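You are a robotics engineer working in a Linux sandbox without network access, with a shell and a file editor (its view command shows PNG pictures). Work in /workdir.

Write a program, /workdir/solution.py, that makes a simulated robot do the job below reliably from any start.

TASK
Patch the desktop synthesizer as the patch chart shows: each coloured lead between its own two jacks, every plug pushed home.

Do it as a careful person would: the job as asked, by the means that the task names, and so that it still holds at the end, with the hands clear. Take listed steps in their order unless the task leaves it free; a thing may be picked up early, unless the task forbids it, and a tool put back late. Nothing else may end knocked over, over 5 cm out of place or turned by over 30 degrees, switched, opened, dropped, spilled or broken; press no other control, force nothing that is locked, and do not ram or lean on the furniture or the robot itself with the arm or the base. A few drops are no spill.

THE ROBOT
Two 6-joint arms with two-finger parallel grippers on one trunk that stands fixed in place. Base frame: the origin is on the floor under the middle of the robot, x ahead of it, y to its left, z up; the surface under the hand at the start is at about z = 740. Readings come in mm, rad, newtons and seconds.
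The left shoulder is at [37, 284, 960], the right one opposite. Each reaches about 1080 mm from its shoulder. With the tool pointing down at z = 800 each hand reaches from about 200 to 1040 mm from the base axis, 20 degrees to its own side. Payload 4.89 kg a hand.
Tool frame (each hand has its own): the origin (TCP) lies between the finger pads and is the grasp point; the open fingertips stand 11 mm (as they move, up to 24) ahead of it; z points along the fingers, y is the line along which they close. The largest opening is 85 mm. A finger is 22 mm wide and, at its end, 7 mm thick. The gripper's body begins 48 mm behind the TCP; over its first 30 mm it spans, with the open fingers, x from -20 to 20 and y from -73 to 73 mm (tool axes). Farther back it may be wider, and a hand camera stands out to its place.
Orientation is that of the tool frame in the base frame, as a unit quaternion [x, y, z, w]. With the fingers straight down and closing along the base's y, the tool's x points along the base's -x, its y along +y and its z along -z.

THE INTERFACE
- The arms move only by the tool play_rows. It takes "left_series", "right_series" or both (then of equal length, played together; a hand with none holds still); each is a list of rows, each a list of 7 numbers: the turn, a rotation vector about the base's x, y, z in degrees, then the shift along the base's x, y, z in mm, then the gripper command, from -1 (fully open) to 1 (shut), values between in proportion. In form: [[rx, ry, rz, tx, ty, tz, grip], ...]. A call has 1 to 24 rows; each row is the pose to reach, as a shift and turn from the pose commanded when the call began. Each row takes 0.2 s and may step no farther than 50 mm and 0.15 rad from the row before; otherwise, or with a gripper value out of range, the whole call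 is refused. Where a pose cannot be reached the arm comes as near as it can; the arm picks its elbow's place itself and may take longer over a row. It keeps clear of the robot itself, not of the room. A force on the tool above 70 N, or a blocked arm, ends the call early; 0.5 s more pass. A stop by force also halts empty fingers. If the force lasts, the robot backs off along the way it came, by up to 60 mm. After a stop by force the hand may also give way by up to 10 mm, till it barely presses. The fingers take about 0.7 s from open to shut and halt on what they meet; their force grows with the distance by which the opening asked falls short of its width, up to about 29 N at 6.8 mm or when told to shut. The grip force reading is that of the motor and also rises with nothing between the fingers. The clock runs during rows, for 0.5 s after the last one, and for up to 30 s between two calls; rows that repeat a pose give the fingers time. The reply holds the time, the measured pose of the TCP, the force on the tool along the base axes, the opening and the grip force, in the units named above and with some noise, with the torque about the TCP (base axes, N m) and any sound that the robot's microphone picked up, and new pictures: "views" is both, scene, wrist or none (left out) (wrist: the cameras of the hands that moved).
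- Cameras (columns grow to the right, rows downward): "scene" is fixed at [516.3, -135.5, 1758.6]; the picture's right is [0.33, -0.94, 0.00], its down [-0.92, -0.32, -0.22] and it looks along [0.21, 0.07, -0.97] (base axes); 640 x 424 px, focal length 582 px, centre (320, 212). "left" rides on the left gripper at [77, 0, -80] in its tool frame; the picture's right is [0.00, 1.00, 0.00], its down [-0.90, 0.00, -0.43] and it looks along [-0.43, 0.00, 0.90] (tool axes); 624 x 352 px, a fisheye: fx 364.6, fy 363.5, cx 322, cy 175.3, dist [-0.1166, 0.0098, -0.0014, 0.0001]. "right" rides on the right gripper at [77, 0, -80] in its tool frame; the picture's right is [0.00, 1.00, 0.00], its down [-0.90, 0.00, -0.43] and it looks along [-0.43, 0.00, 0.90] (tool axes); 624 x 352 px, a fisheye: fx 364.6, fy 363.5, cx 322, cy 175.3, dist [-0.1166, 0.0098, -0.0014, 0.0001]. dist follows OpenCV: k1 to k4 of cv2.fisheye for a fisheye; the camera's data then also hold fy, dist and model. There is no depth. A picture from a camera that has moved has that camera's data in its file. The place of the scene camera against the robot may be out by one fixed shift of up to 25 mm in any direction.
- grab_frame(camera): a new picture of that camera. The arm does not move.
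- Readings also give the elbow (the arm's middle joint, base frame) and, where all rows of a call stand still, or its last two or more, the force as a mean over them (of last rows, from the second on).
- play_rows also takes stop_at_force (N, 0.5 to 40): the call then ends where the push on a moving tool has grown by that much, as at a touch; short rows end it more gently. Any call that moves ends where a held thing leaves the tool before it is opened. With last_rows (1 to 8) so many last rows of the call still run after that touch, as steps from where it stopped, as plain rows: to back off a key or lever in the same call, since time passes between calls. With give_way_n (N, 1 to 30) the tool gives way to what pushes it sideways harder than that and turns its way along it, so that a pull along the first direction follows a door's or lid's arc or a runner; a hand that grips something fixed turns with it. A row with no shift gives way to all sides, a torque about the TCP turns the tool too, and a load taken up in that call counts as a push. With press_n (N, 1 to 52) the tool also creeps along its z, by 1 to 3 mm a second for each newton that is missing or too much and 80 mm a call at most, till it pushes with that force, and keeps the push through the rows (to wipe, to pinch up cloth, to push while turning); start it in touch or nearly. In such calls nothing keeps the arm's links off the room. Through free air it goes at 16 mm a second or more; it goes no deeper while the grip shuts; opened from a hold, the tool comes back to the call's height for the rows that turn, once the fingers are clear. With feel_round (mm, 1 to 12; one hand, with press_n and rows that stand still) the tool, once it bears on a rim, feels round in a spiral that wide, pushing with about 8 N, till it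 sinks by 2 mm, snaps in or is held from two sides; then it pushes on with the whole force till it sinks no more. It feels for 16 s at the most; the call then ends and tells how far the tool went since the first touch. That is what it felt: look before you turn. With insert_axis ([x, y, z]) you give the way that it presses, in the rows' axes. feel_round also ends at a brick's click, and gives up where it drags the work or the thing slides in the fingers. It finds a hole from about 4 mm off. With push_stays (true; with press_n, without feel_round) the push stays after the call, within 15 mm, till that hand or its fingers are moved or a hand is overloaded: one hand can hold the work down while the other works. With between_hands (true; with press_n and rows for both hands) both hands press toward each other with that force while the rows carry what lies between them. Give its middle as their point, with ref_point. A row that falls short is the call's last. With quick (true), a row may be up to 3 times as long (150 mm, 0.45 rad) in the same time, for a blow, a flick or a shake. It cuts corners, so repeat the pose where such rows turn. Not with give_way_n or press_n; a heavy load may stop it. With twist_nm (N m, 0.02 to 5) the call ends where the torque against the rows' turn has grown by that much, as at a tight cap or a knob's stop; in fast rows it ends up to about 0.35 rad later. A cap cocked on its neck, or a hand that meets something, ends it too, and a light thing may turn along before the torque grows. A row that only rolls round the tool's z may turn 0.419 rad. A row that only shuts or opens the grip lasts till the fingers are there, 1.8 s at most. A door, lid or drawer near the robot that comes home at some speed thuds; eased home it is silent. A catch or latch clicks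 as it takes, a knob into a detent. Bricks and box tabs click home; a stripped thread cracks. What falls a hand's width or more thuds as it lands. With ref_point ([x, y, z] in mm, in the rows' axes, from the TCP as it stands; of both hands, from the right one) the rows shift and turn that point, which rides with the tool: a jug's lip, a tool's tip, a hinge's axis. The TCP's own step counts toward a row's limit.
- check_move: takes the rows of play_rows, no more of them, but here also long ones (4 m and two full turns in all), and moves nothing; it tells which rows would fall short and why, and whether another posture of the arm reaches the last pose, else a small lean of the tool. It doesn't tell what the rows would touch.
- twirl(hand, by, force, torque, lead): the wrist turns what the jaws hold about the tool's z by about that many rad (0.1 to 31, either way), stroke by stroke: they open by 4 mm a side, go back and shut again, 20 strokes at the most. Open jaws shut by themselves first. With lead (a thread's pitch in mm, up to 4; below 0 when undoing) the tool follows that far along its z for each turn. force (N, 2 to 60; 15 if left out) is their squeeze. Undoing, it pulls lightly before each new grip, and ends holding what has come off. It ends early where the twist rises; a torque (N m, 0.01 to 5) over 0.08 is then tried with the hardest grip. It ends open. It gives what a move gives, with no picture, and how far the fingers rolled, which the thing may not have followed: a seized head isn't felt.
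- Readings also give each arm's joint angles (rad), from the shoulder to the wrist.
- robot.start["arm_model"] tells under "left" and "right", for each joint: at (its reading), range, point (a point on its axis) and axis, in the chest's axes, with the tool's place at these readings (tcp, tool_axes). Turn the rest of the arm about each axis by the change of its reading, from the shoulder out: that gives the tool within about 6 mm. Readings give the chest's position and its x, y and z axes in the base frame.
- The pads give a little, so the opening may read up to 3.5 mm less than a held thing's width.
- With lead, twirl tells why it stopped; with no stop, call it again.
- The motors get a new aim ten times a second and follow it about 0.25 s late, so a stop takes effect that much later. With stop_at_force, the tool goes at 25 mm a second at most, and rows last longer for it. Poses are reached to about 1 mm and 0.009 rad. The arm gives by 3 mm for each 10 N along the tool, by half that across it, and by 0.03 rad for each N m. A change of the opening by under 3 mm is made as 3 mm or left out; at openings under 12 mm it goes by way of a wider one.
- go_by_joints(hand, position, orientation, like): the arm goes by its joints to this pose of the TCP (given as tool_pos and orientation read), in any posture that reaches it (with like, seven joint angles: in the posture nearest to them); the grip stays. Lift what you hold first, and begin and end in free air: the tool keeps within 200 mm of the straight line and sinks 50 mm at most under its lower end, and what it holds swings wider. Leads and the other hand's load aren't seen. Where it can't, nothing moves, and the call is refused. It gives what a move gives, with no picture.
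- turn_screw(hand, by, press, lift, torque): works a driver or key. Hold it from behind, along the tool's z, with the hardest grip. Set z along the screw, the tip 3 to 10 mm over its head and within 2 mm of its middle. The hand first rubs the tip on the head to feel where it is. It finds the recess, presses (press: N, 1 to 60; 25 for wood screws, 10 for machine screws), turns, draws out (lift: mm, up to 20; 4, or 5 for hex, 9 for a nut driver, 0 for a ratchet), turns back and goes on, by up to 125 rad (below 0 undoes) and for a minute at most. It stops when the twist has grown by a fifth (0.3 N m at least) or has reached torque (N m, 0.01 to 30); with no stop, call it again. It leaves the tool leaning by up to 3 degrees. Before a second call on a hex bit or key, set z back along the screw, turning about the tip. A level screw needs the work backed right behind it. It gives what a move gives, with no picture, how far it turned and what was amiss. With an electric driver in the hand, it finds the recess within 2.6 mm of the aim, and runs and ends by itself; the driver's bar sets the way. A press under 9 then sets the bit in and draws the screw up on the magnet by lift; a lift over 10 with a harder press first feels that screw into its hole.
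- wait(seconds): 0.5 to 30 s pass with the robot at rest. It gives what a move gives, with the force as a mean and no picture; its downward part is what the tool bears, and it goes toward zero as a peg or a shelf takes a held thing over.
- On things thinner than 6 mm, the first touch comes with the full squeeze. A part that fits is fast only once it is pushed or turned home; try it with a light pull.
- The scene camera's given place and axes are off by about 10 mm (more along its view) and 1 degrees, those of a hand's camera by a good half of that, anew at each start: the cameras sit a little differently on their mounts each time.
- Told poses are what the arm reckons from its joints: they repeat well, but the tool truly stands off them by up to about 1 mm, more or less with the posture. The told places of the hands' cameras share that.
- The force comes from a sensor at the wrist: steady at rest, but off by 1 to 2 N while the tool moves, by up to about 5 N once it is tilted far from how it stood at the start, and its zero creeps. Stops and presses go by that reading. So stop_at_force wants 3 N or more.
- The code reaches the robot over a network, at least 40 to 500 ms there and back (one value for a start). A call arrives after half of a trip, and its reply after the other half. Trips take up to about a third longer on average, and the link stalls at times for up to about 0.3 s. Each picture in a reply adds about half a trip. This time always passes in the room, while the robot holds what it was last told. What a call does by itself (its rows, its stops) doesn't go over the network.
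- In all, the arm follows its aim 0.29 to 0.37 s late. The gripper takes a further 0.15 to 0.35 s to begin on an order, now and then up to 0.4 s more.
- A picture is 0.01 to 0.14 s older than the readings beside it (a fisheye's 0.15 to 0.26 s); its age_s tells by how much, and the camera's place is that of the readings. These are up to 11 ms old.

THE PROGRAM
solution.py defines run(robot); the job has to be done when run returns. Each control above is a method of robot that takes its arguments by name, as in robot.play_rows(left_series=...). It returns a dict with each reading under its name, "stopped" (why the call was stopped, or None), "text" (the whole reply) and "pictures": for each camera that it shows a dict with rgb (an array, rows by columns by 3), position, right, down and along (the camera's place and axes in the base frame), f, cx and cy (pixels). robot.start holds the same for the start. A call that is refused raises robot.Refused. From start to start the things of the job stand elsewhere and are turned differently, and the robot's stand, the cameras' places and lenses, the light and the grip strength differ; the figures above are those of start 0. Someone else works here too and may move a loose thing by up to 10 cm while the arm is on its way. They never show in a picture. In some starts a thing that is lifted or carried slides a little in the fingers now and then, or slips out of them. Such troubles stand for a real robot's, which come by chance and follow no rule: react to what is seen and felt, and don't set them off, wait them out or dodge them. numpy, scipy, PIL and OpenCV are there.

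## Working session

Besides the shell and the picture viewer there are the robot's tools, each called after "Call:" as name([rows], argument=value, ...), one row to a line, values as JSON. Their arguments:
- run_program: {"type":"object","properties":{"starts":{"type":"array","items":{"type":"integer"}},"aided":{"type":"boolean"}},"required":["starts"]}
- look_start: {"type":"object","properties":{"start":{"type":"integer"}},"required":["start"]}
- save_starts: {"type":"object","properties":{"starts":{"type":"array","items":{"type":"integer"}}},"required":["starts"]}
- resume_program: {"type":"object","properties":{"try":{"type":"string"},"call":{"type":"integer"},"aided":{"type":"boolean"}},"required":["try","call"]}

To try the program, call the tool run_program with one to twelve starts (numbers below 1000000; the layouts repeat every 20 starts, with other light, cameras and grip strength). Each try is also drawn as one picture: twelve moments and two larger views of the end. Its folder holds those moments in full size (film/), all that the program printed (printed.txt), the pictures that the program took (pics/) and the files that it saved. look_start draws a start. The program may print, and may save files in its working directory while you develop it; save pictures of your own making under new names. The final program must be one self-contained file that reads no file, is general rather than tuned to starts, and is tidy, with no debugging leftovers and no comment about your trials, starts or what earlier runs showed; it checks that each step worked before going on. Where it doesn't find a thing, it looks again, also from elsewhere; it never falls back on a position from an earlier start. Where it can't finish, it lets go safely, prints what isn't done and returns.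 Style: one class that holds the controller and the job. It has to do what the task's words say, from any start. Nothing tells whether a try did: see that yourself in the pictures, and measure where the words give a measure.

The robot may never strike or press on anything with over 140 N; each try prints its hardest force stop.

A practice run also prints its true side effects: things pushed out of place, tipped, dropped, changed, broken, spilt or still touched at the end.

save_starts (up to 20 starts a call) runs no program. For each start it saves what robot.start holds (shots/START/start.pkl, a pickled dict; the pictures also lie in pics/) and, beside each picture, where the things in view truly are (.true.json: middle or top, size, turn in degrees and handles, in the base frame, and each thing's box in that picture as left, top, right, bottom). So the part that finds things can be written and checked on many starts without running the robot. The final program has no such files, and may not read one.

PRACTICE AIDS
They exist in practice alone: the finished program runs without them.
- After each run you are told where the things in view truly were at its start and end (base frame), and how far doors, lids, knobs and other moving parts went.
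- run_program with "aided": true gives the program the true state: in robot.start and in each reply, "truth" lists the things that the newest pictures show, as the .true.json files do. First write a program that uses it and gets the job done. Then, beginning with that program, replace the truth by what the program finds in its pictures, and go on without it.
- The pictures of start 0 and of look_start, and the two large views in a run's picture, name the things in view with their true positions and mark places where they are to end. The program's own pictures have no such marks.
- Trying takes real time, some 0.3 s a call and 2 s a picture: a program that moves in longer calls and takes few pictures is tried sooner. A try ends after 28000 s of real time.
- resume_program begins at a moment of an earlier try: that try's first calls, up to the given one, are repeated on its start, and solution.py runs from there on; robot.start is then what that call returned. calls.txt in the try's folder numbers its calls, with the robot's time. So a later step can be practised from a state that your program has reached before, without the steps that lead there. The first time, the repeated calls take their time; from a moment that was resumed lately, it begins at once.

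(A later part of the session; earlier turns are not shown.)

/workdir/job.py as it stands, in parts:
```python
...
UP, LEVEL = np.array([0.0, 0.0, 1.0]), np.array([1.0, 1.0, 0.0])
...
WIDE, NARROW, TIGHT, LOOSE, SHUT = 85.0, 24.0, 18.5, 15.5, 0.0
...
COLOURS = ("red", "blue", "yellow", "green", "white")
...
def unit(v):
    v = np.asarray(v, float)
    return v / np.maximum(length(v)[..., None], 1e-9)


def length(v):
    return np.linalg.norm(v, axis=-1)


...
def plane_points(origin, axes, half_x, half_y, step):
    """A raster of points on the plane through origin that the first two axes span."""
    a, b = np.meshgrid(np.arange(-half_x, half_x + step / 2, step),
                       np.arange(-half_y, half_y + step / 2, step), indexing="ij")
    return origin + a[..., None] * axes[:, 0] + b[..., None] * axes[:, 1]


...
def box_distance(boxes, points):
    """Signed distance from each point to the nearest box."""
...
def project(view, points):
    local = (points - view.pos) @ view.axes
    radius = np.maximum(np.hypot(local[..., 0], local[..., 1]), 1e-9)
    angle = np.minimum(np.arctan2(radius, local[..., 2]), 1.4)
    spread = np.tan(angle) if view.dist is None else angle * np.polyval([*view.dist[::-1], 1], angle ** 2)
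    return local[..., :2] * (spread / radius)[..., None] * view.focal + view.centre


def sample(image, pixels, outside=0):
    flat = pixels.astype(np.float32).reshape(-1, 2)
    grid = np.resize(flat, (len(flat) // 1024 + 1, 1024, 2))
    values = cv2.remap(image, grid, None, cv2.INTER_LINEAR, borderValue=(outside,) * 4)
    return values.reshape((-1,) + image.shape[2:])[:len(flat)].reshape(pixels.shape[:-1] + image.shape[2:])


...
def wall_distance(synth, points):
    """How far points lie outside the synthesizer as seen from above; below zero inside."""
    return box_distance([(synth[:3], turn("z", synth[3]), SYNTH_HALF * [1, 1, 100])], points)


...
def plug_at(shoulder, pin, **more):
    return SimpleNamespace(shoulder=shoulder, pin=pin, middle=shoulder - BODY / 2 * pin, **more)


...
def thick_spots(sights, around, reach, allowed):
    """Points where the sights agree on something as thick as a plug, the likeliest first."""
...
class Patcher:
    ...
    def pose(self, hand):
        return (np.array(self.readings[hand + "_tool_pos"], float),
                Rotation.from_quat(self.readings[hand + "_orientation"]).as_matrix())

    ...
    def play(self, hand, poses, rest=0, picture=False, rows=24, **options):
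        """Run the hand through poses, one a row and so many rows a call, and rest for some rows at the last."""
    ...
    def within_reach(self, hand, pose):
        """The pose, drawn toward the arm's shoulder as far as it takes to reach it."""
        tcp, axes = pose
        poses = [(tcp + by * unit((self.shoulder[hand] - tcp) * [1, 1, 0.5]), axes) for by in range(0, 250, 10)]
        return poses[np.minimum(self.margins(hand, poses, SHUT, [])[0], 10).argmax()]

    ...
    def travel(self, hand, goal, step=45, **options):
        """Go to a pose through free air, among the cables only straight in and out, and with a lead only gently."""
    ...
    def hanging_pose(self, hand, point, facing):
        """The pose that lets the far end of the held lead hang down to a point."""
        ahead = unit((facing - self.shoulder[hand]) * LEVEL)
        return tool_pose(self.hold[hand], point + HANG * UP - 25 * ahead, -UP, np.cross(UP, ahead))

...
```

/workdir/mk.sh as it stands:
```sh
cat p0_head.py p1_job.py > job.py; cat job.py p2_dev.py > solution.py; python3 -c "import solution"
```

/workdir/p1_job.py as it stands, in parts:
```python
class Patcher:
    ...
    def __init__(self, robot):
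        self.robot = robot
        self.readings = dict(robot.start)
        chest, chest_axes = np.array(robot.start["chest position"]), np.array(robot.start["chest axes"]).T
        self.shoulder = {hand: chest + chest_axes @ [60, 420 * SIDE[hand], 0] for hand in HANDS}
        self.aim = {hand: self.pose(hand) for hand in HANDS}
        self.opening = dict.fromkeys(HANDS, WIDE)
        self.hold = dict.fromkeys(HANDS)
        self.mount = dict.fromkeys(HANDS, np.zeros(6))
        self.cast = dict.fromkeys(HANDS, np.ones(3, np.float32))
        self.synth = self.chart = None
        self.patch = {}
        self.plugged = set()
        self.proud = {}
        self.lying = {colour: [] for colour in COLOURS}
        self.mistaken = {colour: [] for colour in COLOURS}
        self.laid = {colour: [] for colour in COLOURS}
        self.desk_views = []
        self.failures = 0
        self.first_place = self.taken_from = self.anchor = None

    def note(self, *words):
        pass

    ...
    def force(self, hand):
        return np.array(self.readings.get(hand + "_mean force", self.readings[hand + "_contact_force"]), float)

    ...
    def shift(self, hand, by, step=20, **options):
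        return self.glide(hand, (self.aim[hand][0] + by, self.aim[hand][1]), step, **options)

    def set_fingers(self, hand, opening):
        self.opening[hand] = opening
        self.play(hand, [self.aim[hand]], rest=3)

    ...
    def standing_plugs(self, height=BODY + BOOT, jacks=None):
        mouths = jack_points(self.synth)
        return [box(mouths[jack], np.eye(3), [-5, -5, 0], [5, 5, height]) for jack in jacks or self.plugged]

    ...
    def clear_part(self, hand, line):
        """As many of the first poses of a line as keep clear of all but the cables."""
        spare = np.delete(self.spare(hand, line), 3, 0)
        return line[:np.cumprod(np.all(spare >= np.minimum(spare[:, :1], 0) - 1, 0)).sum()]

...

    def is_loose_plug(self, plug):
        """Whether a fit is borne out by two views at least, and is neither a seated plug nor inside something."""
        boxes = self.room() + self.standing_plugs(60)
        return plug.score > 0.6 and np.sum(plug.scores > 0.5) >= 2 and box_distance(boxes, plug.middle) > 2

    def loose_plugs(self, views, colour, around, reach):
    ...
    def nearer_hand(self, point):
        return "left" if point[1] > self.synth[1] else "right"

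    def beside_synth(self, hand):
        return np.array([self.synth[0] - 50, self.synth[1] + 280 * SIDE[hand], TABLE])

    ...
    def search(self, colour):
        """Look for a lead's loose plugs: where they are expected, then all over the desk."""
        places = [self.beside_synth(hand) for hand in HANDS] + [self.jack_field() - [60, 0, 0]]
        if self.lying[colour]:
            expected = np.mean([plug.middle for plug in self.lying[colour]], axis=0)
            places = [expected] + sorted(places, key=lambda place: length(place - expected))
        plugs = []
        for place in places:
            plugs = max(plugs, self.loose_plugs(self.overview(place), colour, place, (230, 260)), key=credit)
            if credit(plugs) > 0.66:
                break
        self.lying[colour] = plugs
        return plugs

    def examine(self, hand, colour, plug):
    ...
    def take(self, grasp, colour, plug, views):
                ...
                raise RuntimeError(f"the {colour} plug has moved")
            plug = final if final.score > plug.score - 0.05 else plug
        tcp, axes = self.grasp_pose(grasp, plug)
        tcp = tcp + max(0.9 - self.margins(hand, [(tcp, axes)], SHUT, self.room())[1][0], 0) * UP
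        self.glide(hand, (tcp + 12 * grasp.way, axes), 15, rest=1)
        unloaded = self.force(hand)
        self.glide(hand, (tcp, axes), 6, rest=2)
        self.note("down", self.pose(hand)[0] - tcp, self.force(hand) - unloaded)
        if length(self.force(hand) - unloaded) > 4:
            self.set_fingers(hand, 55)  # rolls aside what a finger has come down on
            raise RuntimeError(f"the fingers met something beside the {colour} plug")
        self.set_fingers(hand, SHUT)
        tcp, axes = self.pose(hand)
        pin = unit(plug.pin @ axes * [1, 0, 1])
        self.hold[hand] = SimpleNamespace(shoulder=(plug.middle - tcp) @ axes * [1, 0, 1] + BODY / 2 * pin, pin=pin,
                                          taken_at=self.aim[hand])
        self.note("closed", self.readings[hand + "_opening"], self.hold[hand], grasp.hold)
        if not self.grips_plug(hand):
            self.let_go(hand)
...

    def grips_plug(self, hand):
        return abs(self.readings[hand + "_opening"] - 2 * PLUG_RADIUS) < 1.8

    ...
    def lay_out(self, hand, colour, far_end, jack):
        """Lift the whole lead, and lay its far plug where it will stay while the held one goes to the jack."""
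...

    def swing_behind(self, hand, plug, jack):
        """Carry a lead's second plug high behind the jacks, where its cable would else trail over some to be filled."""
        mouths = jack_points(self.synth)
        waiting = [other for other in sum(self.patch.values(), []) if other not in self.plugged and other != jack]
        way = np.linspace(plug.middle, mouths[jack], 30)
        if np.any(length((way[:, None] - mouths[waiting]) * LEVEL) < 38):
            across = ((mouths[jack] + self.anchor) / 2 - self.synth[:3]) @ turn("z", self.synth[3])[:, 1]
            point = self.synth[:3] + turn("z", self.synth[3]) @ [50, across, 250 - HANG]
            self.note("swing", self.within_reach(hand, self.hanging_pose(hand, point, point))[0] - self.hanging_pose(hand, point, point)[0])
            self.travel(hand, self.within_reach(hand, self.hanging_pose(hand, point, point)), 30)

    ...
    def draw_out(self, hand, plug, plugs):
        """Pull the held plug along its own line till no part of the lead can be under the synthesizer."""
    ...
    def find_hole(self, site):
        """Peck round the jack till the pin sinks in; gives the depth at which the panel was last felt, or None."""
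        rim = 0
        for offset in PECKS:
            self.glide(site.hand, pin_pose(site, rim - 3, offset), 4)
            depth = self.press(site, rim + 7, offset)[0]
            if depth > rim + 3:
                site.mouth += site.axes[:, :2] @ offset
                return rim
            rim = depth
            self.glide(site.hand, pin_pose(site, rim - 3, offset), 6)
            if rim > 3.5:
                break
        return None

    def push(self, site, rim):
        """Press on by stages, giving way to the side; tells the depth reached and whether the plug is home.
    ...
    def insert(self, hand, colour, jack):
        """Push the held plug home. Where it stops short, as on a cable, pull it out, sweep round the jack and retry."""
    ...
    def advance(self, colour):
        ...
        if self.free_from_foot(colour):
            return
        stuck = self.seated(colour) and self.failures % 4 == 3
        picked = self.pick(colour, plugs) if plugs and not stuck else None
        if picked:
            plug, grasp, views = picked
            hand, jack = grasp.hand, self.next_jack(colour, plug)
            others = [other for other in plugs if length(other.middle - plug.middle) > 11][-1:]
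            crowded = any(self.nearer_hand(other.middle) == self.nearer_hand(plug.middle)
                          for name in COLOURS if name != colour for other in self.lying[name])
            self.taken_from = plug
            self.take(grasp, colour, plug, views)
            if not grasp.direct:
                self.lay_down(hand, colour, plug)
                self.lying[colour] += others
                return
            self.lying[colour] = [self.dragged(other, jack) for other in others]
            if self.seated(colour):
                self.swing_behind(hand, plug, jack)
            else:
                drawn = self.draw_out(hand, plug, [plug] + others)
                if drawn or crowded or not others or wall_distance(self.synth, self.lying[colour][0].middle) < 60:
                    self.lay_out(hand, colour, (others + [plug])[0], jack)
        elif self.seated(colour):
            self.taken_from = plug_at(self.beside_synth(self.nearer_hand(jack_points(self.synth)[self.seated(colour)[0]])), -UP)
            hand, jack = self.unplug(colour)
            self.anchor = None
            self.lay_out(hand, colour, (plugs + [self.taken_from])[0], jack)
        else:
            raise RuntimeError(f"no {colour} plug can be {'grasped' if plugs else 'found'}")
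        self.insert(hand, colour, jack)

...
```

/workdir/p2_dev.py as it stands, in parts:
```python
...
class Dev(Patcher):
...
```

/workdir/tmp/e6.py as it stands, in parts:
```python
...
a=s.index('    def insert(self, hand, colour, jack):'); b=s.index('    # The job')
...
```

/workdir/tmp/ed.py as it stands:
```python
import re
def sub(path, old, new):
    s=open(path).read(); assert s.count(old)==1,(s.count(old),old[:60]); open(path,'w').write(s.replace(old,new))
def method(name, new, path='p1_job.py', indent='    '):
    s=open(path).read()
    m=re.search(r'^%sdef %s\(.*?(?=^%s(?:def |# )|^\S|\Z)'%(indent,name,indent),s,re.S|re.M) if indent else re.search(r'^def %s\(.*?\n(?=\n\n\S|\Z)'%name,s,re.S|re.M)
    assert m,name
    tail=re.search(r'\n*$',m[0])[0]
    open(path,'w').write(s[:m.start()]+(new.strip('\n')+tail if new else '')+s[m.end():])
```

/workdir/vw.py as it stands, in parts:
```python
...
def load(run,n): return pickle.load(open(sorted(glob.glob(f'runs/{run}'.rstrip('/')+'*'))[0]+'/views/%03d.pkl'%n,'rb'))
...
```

View /workdir/tmp/a.png

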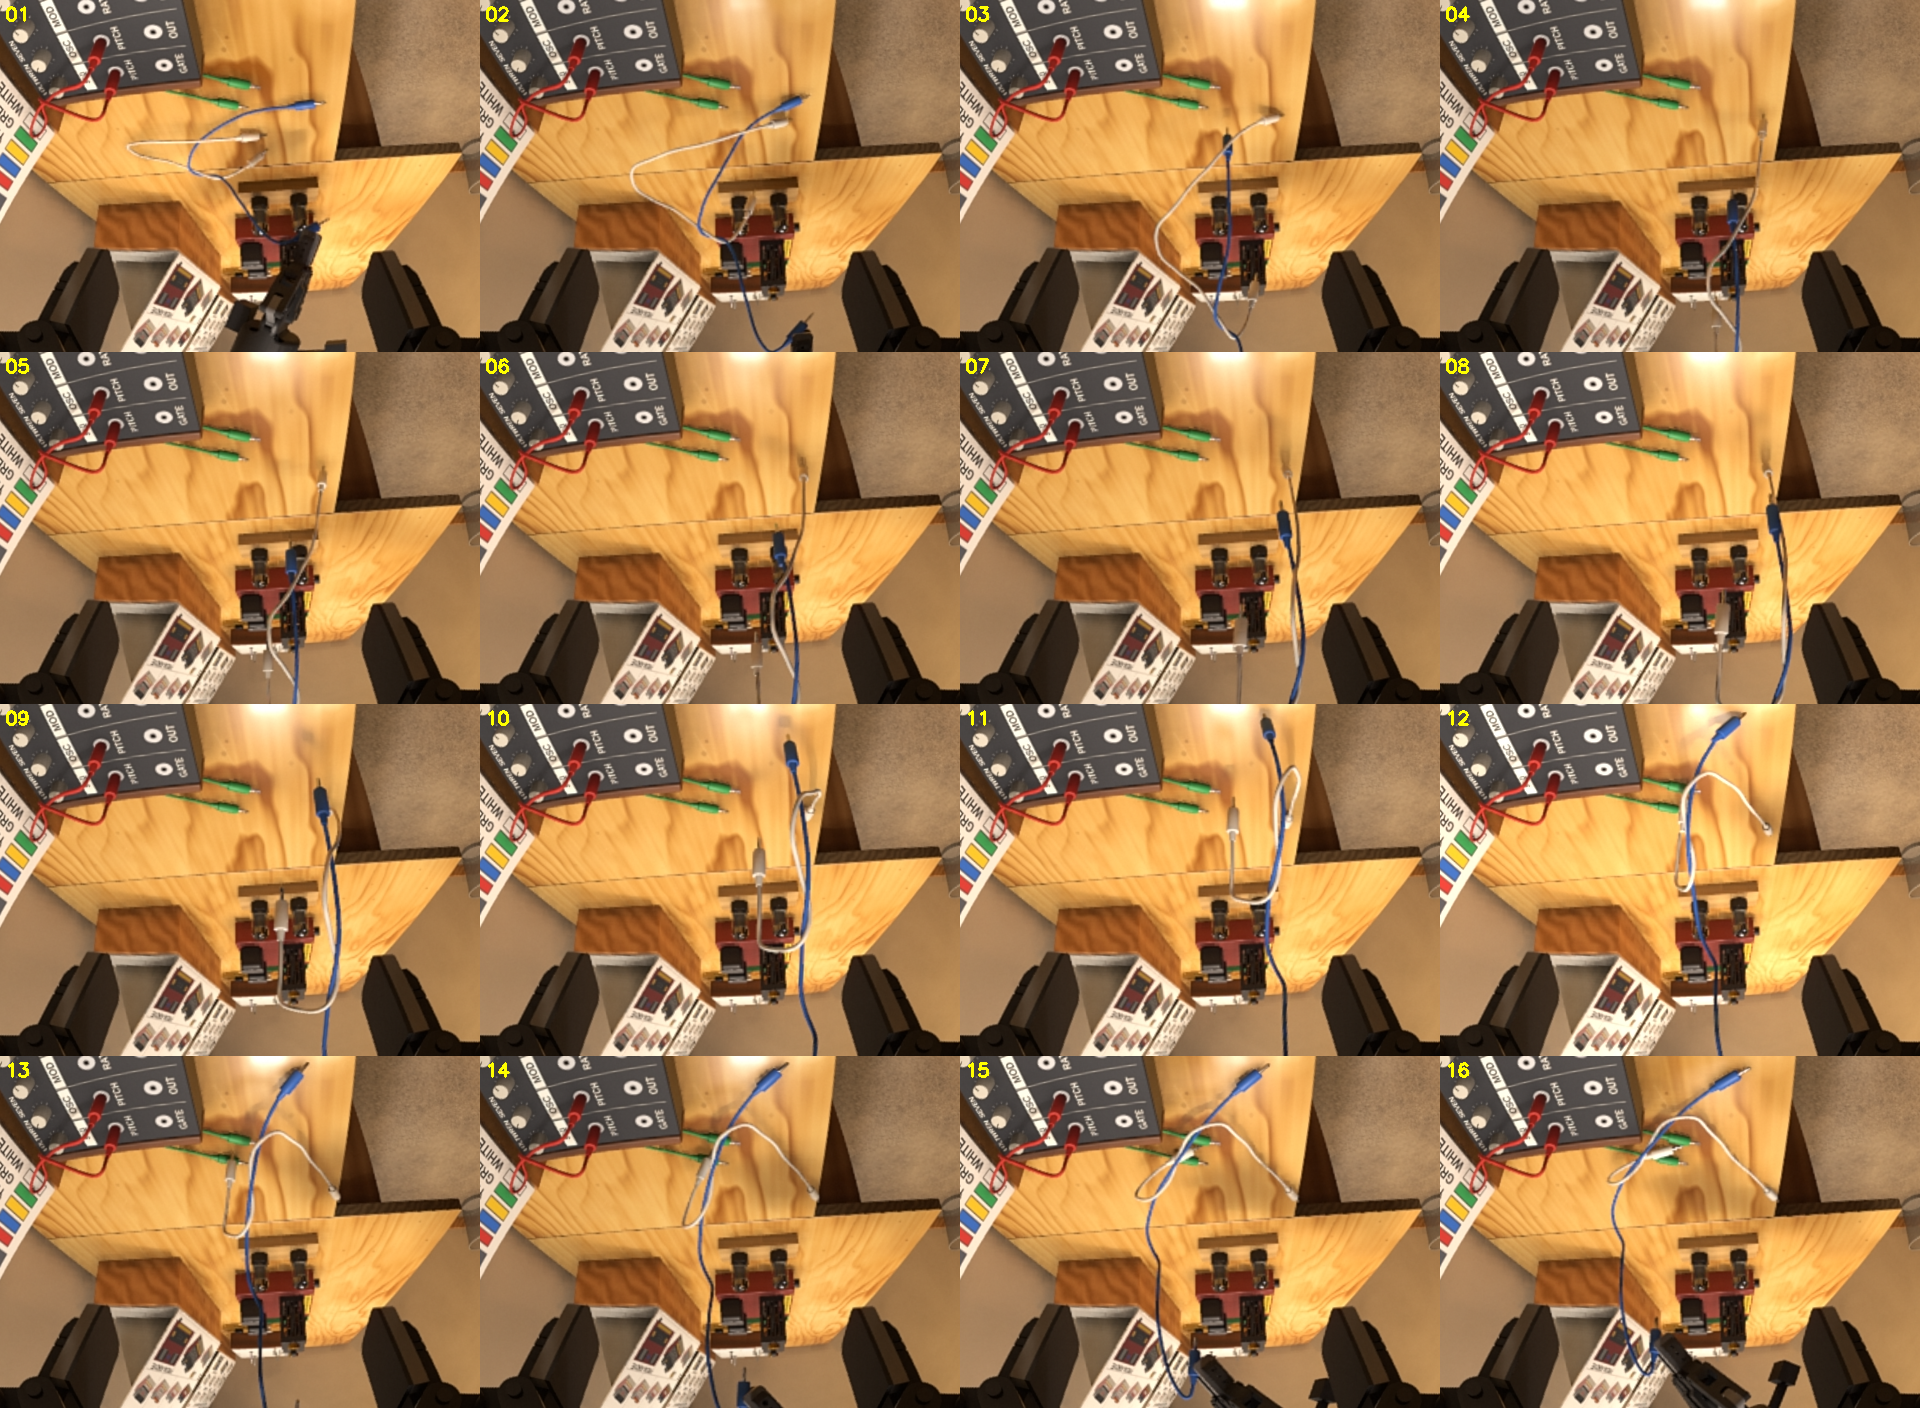

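```bash
cd /workdir && cat > t30.py <<'EOF'
import sys,glob,pickle,numpy as np,cv2
from job import *
# rectified top views of the left desk at survey: usage run-dirs
ims=[]
for d in sys.argv[1:]:
    v=pickle.load(open('runs/'+d+'/views/014.pkl','rb'))
    c=np.array([v.synth[0]-10,v.synth[1]+270,742.])
    P=plane_points(c,np.array([[-1.,0,0],[0,-1,0],[0,0,1]]).T,190,150,0.6)
    im=sample(v.rgb,project(v,P))[...,::-1].copy(); cv2.putText(im,d[-2:],(5,20),0,0.6,(0,255,255),2); ims.append(im)
ims+=[ims[0]*0]*(-len(ims)%4)
cv2.imwrite('tmp/a.png',np.vstack([np.hstack(ims[i:i+4]) for i in range(0,len(ims),4)]))
EOF
python3 t30.py 026_start89 026_start88 026_start86 026_start83 026_start81 026_start90 026_start96 026_start92; cp tmp/a.png tmp/b.png; python3 -c "
import pickle,cv2,numpy as np
from job import *
ims=[]
for n in (31,33,34,35):
    v=pickle.load(open('runs/026_start89/views/%03d.pkl'%n,'rb'))
    P=plane_points(np.array([760,350,743.]),np.array([[-1.,0,0],[0,-1,0],[0,0,1]]).T,90,60,0.25)
    ims.append(sample(v.rgb,project(v,P))[...,::-1])
cv2.imwrite('tmp/a.png',np.hstack(ims))"
```

```text
(no output)
```

View /workdir/tmp/b.png

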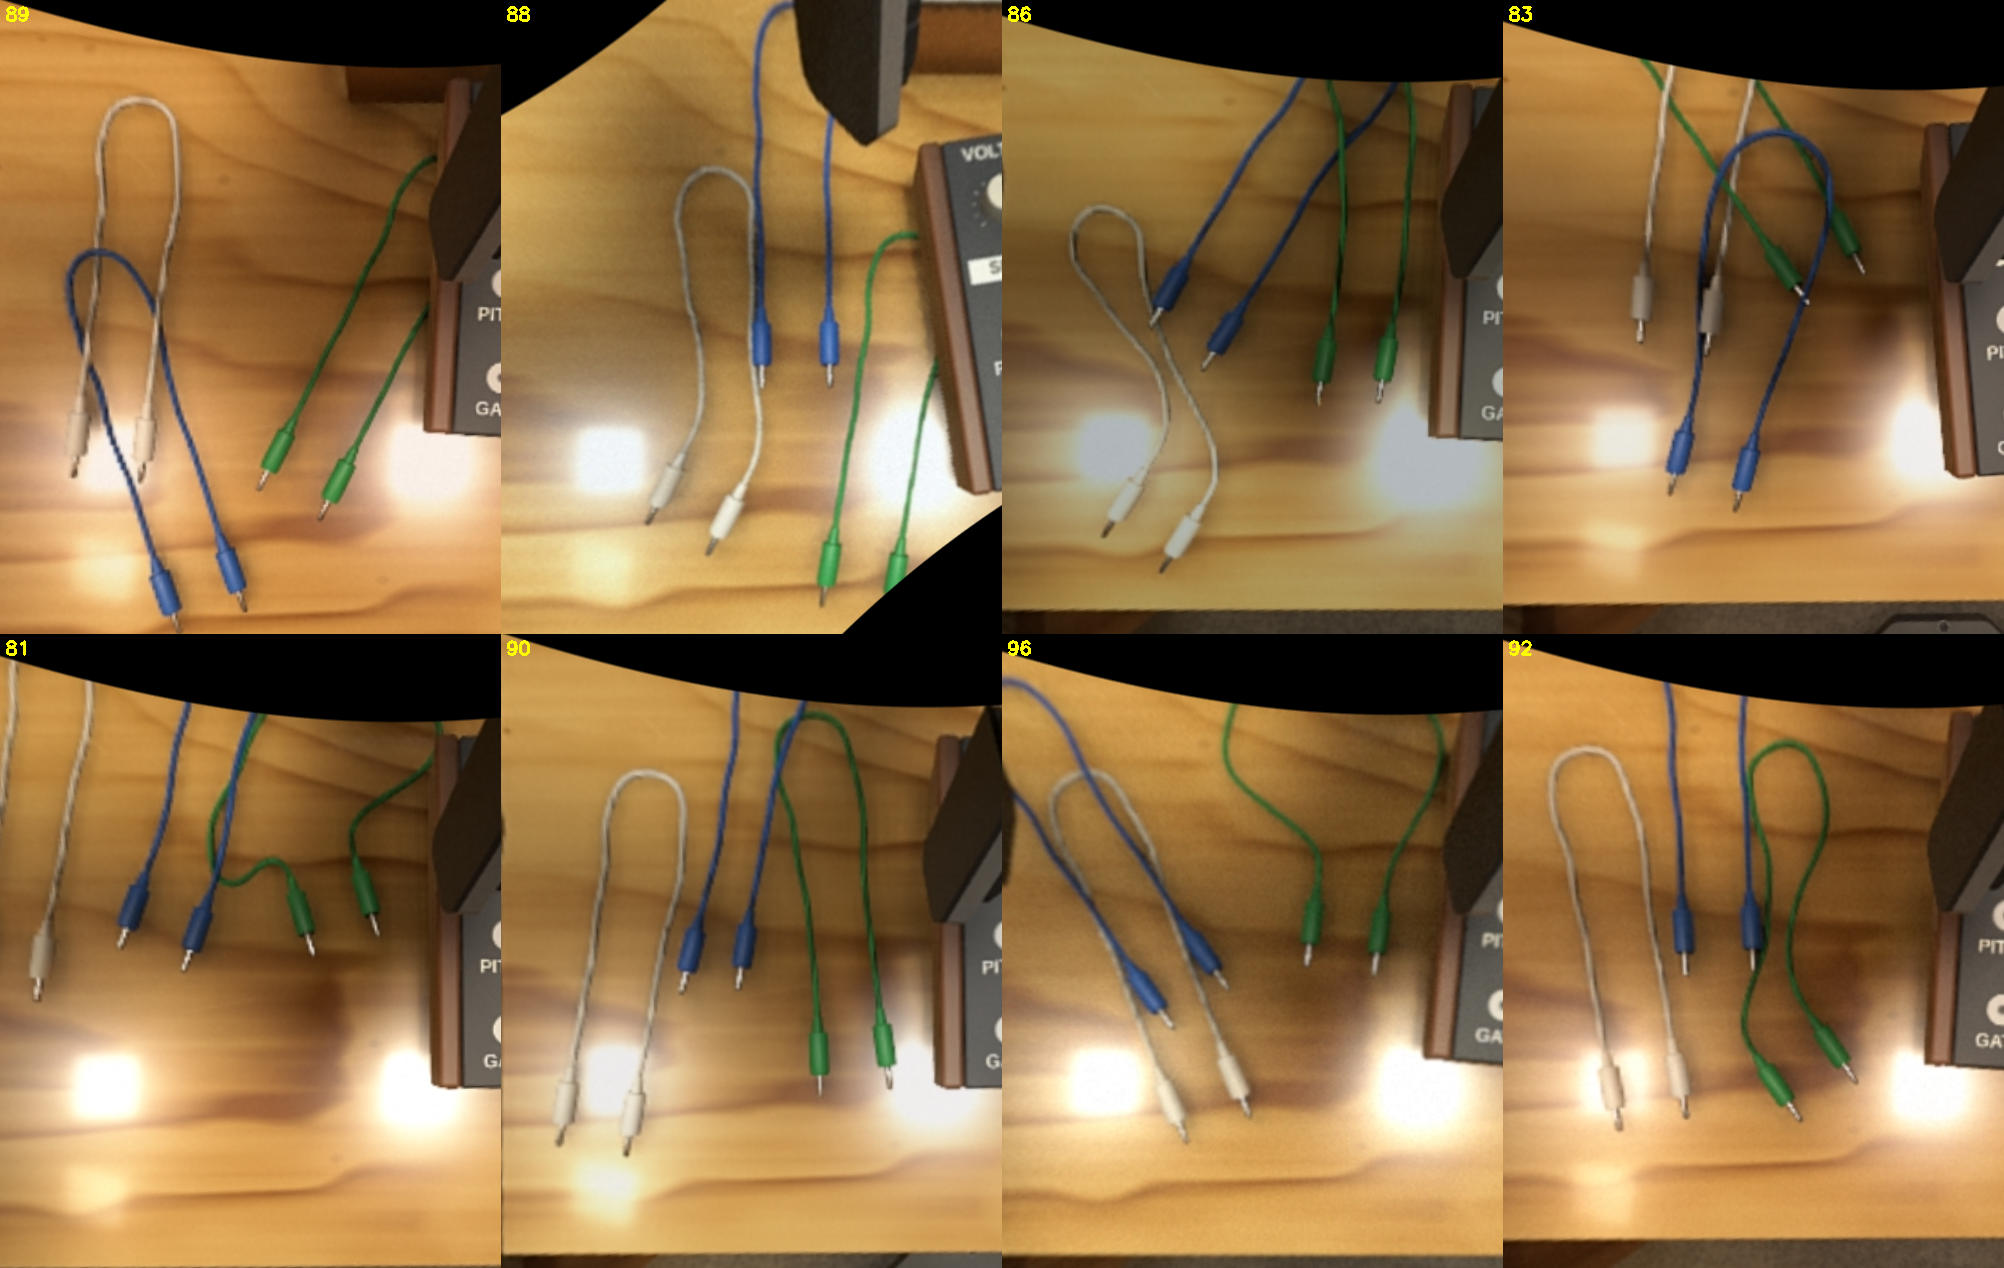

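View /workdir/tmp/a.png

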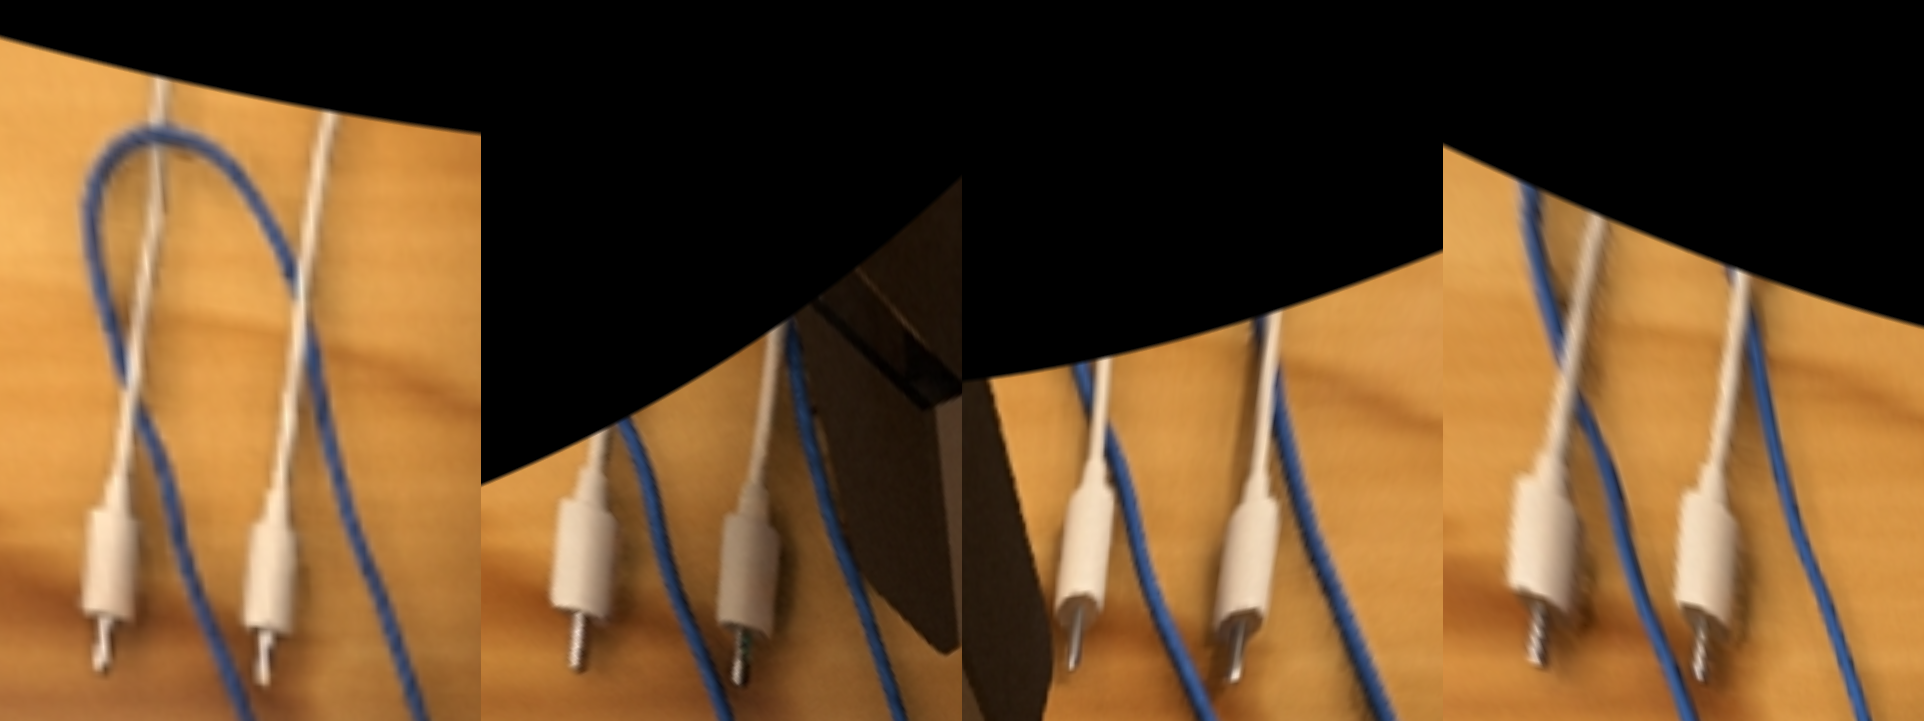

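```bash
cd /workdir && cat > p4_watch.py <<'EOF'


# ---- shake experiment ----
def run(robot):
    D=Dev(robot); vars(D).update(pickle.load(open('/workdir/runs/026_start89/state_123.pkl','rb')))
    a=np.radians(50.1); hand='left'
    D.hold[hand]=SimpleNamespace(shoulder=np.array([2.7,0,33.5]),pin=np.array([np.cos(a),0,np.sin(a)]),taken_at=D.pose(hand)); D.opening[hand]=SHUT
    def show(t):
        D.robot.grab_frame(camera='scene')
        print(t,D.pose(hand)[0].round(),[(x['name'][0]+x['name'].split()[1][0],*[int(c) for c in x['centre']]) for x in D.robot.truth if x['name'][:3] in('whi','blu')])
    at=np.array([690.,310,D.synth[2]+80])
    D.travel(hand,D.within_reach(hand,D.hanging_pose(hand,at,at)),30); show('up')
    tcp,axes=D.aim[hand]
    for k in range(4):
        D.play(hand,[(tcp-d*UP,axes) for d in (90,0)*5],rest=4,quick=True); show('vert')
    for k in range(3):
        D.play(hand,[(tcp+d*np.array([0,1,0]),axes) for d in (40,-40)*5+(0,)],rest=6,quick=True); show('side')
EOF
cat job.py p2_dev.py p4_watch.py > solution.py && python3 -c "import solution"
```

```text
(no output)
```

Call:
resume_program(try="026_start89", call=135, aided=true)

```text
start 89: the program ran to its end; ended at 443 s after 19 calls; force stops 0; side effects: synth blue lead a is still touched; picture: runs/028_start89/film.png
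truly, at the start (base frame, mm): red synth lead middle [716.0, -159.0, 742.0]; red mini plug middle [596.0, -152.0, 746.0], turned 96.0 degrees; red mini plug middle [601.0, -191.0, 746.0], turned 96.0 degrees; blue synth lead middle [728.0, 345.0, 743.0]; blue mini plug middle [610.0, 327.0, 746.0], turned 109.0 degrees; blue mini plug middle [623.0, 289.0, 746.0], turned 109.0 degrees; yellow synth lead middle [711.0, -287.0, 742.0]; yellow mini plug middle [596.0, -256.0, 746.0], turned 85.0 degrees; yellow mini plug middle [592.0, -296.0, 746.0], turned 85.0 degrees; green synth lead middle [790.0, 192.0, 742.0]; green mini plug middle [693.0, 263.0, 746.0], turned 63.0 degrees; green mini plug middle [675.0, 227.0, 746.0], turned 63.0 degrees; white synth lead middle [819.0, 348.0, 743.0]; white mini plug middle [704.0, 380.0, 746.0], turned 83.0 degrees; white mini plug middle [700.0, 340.0, 746.0], turned 84.0 degrees; valve middle [681.0, 520.0, 791.0], turned -90.0 degrees
truly, at the end (base frame, mm): red synth lead middle [848.0, 137.0, 819.0]; red mini plug middle [782.0, 136.0, 800.0], turned 65.0 degrees; red mini plug middle [779.0, 94.0, 800.0], turned 81.0 degrees; blue synth lead middle [694.0, 317.0, 1088.0]; blue mini plug middle [666.0, 313.0, 1223.0], turned 76.0 degrees; blue mini plug middle [696.0, 308.0, 875.0], turned -123.0 degrees; yellow synth lead middle [711.0, -287.0, 742.0]; yellow mini plug middle [596.0, -256.0, 746.0], turned 85.0 degrees; yellow mini plug middle [592.0, -296.0, 746.0], turned 85.0 degrees; green synth lead middle [790.0, 192.0, 742.0]; green mini plug middle [693.0, 263.0, 746.0], turned 63.0 degrees; green mini plug middle [675.0, 227.0, 746.0], turned 63.0 degrees; white synth lead middle [546.0, 323.0,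 602.0]; white mini plug middle [611.0, 300.0, 746.0], turned -115.0 degrees; white mini plug middle [552.0, 331.0, 393.0], turned 71.0 degrees; tape tray middle [504.0, -725.0, 765.0], turned -90.0 degrees
up [ 646.  318. 1241.] [('bs', 686, 309, 1090), ('bm', 665, 314, 1223), ('bm', 690, 289, 878), ('ws', 679, 307, 939), ('wm', 714, 348, 959), ('wm', 604, 302, 762)]
vert [ 647.  318. 1241.] [('bs', 685, 309, 1088), ('bm', 666, 314, 1223), ('bm', 690, 287, 876), ('ws', 669, 309, 924), ('wm', 706, 340, 932), ('wm', 576, 315, 760)]
vert [ 647.  318. 1241.] [('bs', 705, 315, 1091), ('bm', 666, 314, 1223), ('bm', 729, 300, 879), ('ws', 547, 322, 602), ('wm', 611, 300, 746), ('wm', 555, 329, 394)]
vert [ 647.  318. 1241.] [('bs', 704, 326, 1092), ('bm', 666, 314, 1223), ('bm', 726, 330, 879), ('ws', 546, 323, 602), ('wm', 611, 300, 746), ('wm', 552, 331, 393)]
vert [ 647.  318. 1242.] [('bs', 694, 320, 1090), ('bm', 665, 314, 1223), ('bm', 700, 314, 876), ('ws', 546, 323, 602), ('wm', 611, 300, 746), ('wm', 552, 331, 393)]
side [ 646.  318. 1241.] [('bs', 692, 318, 1090), ('bm', 665, 314, 1223), ('bm', 696, 309, 876), ('ws', 546, 323, 602), ('wm', 611, 300, 746), ('wm', 552, 331, 393)]
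side [ 646.  318. 1241.] [('bs', 692, 318, 1090), ('bm', 665, 314, 1223), ('bm', 695, 309, 876), ('ws', 546, 323, 602), ('wm', 611, 300, 746), ('wm', 552, 331, 393)]
side [ 646.  318. 1241.] [('bs', 694, 317, 1088), ('bm', 666, 313, 1223), ('bm', 696, 308, 875), ('ws', 546, 323, 602), ('wm', 611, 300, 746), ('wm', 552, 331, 393)]
```

```bash
cd /workdir && cat > tmp/e12.py <<'EOF'
import sys; sys.path.insert(0,'tmp')
from ed import *
P='p1_job.py'
method('is_loose_plug','''
    def open_space(self, points):
        """How far points lie from where no loose plug can be: inside things, or on the chart's coloured card."""
        room = self.room()
        return np.minimum(box_distance(room + self.standing_plugs(60), points), box_distance(room[4:5], points) - 30)

    def is_loose_plug(self, plug):
        """Whether a fit lies in the open and is borne out by two views at least."""
        return plug.score > 0.6 and np.sum(plug.scores > 0.5) >= 2 and self.open_space(plug.middle) > 2
''')
sub(P,"""        boxes = self.room() + self.standing_plugs(60)
        spots = thick_spots(sights, around, reach, lambda points: box_distance(boxes, points) > 3.5)
""","""        spots = thick_spots(sights, around, reach, lambda points: self.open_space(points) > 3.5)
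""")
sub(P,"""        self.lying[colour] = plugs
        return plugs
""","""        if any(all(length(plug.middle - known.middle) > 70 for known in self.lying[colour]) for plug in plugs):
            self.strayed.add(colour)
        self.lying[colour] = plugs
        return plugs
""")
sub(P,"""        self.plugged = set()
""","""        self.plugged = set()
        self.strayed = set()
""")
sub(P,"""        if length(self.force(hand) - unloaded) > 4:
            self.set_fingers(hand, 55)  # rolls aside what a finger has come down on
""","""        if length(self.force(hand) - unloaded) > 4:
            self.push_aside(hand, plug, length(self.force(hand) - unloaded) > 12)
""")
sub(P,"""    def grips_plug(self, hand):
""","""    def push_aside(self, hand, plug, thick):
        \"\"\"Move what a finger has come down on beside a plug: drag a thick thing along, and spread the fingers.\"\"\"
        tcp, axes = self.aim[hand]
        if thick:
            lines = [[(tcp + by * way * unit(plug.pin * LEVEL), axes) for by in range(0, 41, 5)] for way in (1, -1)]
            self.play(hand, max((self.clear_part(hand, line) for line in lines), key=len), stop_at_force=25)
        self.set_fingers(hand, 55)

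    def grips_plug(self, hand):
""")
sub(P,"""    def swing_behind(self, hand, plug, jack):
""","""    def pull_clear(self, hand, colour, far_end):
        \"\"\"Lift the held lead high enough to draw it out of the seated leads' loops; gives the place under it.\"\"\"
        below = self.beside_synth(self.nearer_hand(far_end.middle))
        self.note("pull clear", colour, self.within_reach(hand, self.hanging_pose(hand, below + 330 * UP, below))[0])
        self.travel(hand, self.within_reach(hand, self.hanging_pose(hand, below + 330 * UP, below)), 30)
        self.strayed.discard(colour)
        return plug_at(below, far_end.pin)

    def arrange(self, hand, colour, plug, others, jack):
        \"\"\"Before a lead's first plug goes in, see that the rest of it lies free and its far plug can be taken.\"\"\"
        far_end = (others + [plug])[0]
        caught = self.plugged and colour in self.strayed
        crowded = any(self.nearer_hand(other.middle) == self.nearer_hand(plug.middle)
                      for name in COLOURS if name != colour for other in self.lying[name])
        drawn = self.draw_out(hand, plug, [plug] + others)
        if caught or crowded or drawn or not others or wall_distance(self.synth, self.lying[colour][0].middle) < 60:
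            self.lay_out(hand, colour, self.pull_clear(hand, colour, far_end) if caught else far_end, jack)

    def swing_behind(self, hand, plug, jack):
""")
sub(P,"""            crowded = any(self.nearer_hand(other.middle) == self.nearer_hand(plug.middle)
                          for name in COLOURS if name != colour for other in self.lying[name])
            self.taken_from""","""            self.taken_from""")
sub(P,"""                drawn = self.draw_out(hand, plug, [plug] + others)
                if drawn or crowded or not others or wall_distance(self.synth, self.lying[colour][0].middle) < 60:
                    self.lay_out(hand, colour, (others + [plug])[0], jack)
""","""                self.arrange(hand, colour, plug, others, jack)
""")
sub(P,"""            self.lay_out(hand, colour, (plugs + [self.taken_from])[0], jack)
""","""            self.lay_out(hand, colour, self.pull_clear(hand, colour, (plugs + [self.taken_from])[0]), jack)
""")
sub(P,"""            if rim > 3.5:
                break
        return None
""","""            if rim > 3.5:
                self.shift(site.hand, 40 * UP, 8)
                raise RuntimeError("the plug gives way in the fingers")
        return None
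""")
EOF
python3 tmp/e12.py && sh mk.sh && python3 - <<'EOF'
import re,glob,collections,numpy as np
C=collections.Counter()
for f in glob.glob('/workdir/runs/02[456]_start*/notes.txt'):
    L=open(f).read().split('\n'); st=None
    for i,l in enumerate(L):
        if ' felt ' in l: st=[]; continue
        if st is not None and ' press ' in l:
            t=re.search(r'press \[(.*?)\] (\S+) tip \[(.*?)\]',l); off=tuple(float(x) for x in t[1].split()[:2]); g=float(t[2]); d=-float(t[3].split()[2])
            if g<0: C['fail']+=1; st=None; continue
            if d>g-7+3: C[off]+=1; st=None
        elif st is not None and 'TROUBLE' in l: C['fail']+=1; st=None
print(sorted(C.items(),key=lambda x:-x[1]))
EOF
ls runs/026_start86/state_* | tr '\n' ' '
```

```text
[((0.0, 0.0), 206), ((-1.4, 0.0), 25), ((-2.8, 0.0), 9), ('fail', 8), ((1.4, 0.0), 7), ((-4.2, 0.0), 1)]
runs/026_start86/state_109.pkl runs/026_start86/state_162.pkl runs/026_start86/state_18.pkl runs/026_start86/state_205.pkl runs/026_start86/state_246.pkl runs/026_start86/state_286.pkl runs/026_start86/state_307.pkl runs/026_start86/state_333.pkl runs/026_start86/state_350.pkl runs/026_start86/state_373.pkl runs/026_start86/state_392.pkl runs/026_start86/state_418.pkl runs/026_start86/state_431.pkl runs/026_start86/state_450.pkl runs/026_start86/state_500.pkl runs/026_start86/state_518.pkl runs/026_start86/state_571.pkl runs/026_start86/state_589.pkl runs/026_start86/state_602.pkl runs/026_start86/state_615.pkl runs/026_start86/state_66.pkl runs/026_start86/state_666.pkl 
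```

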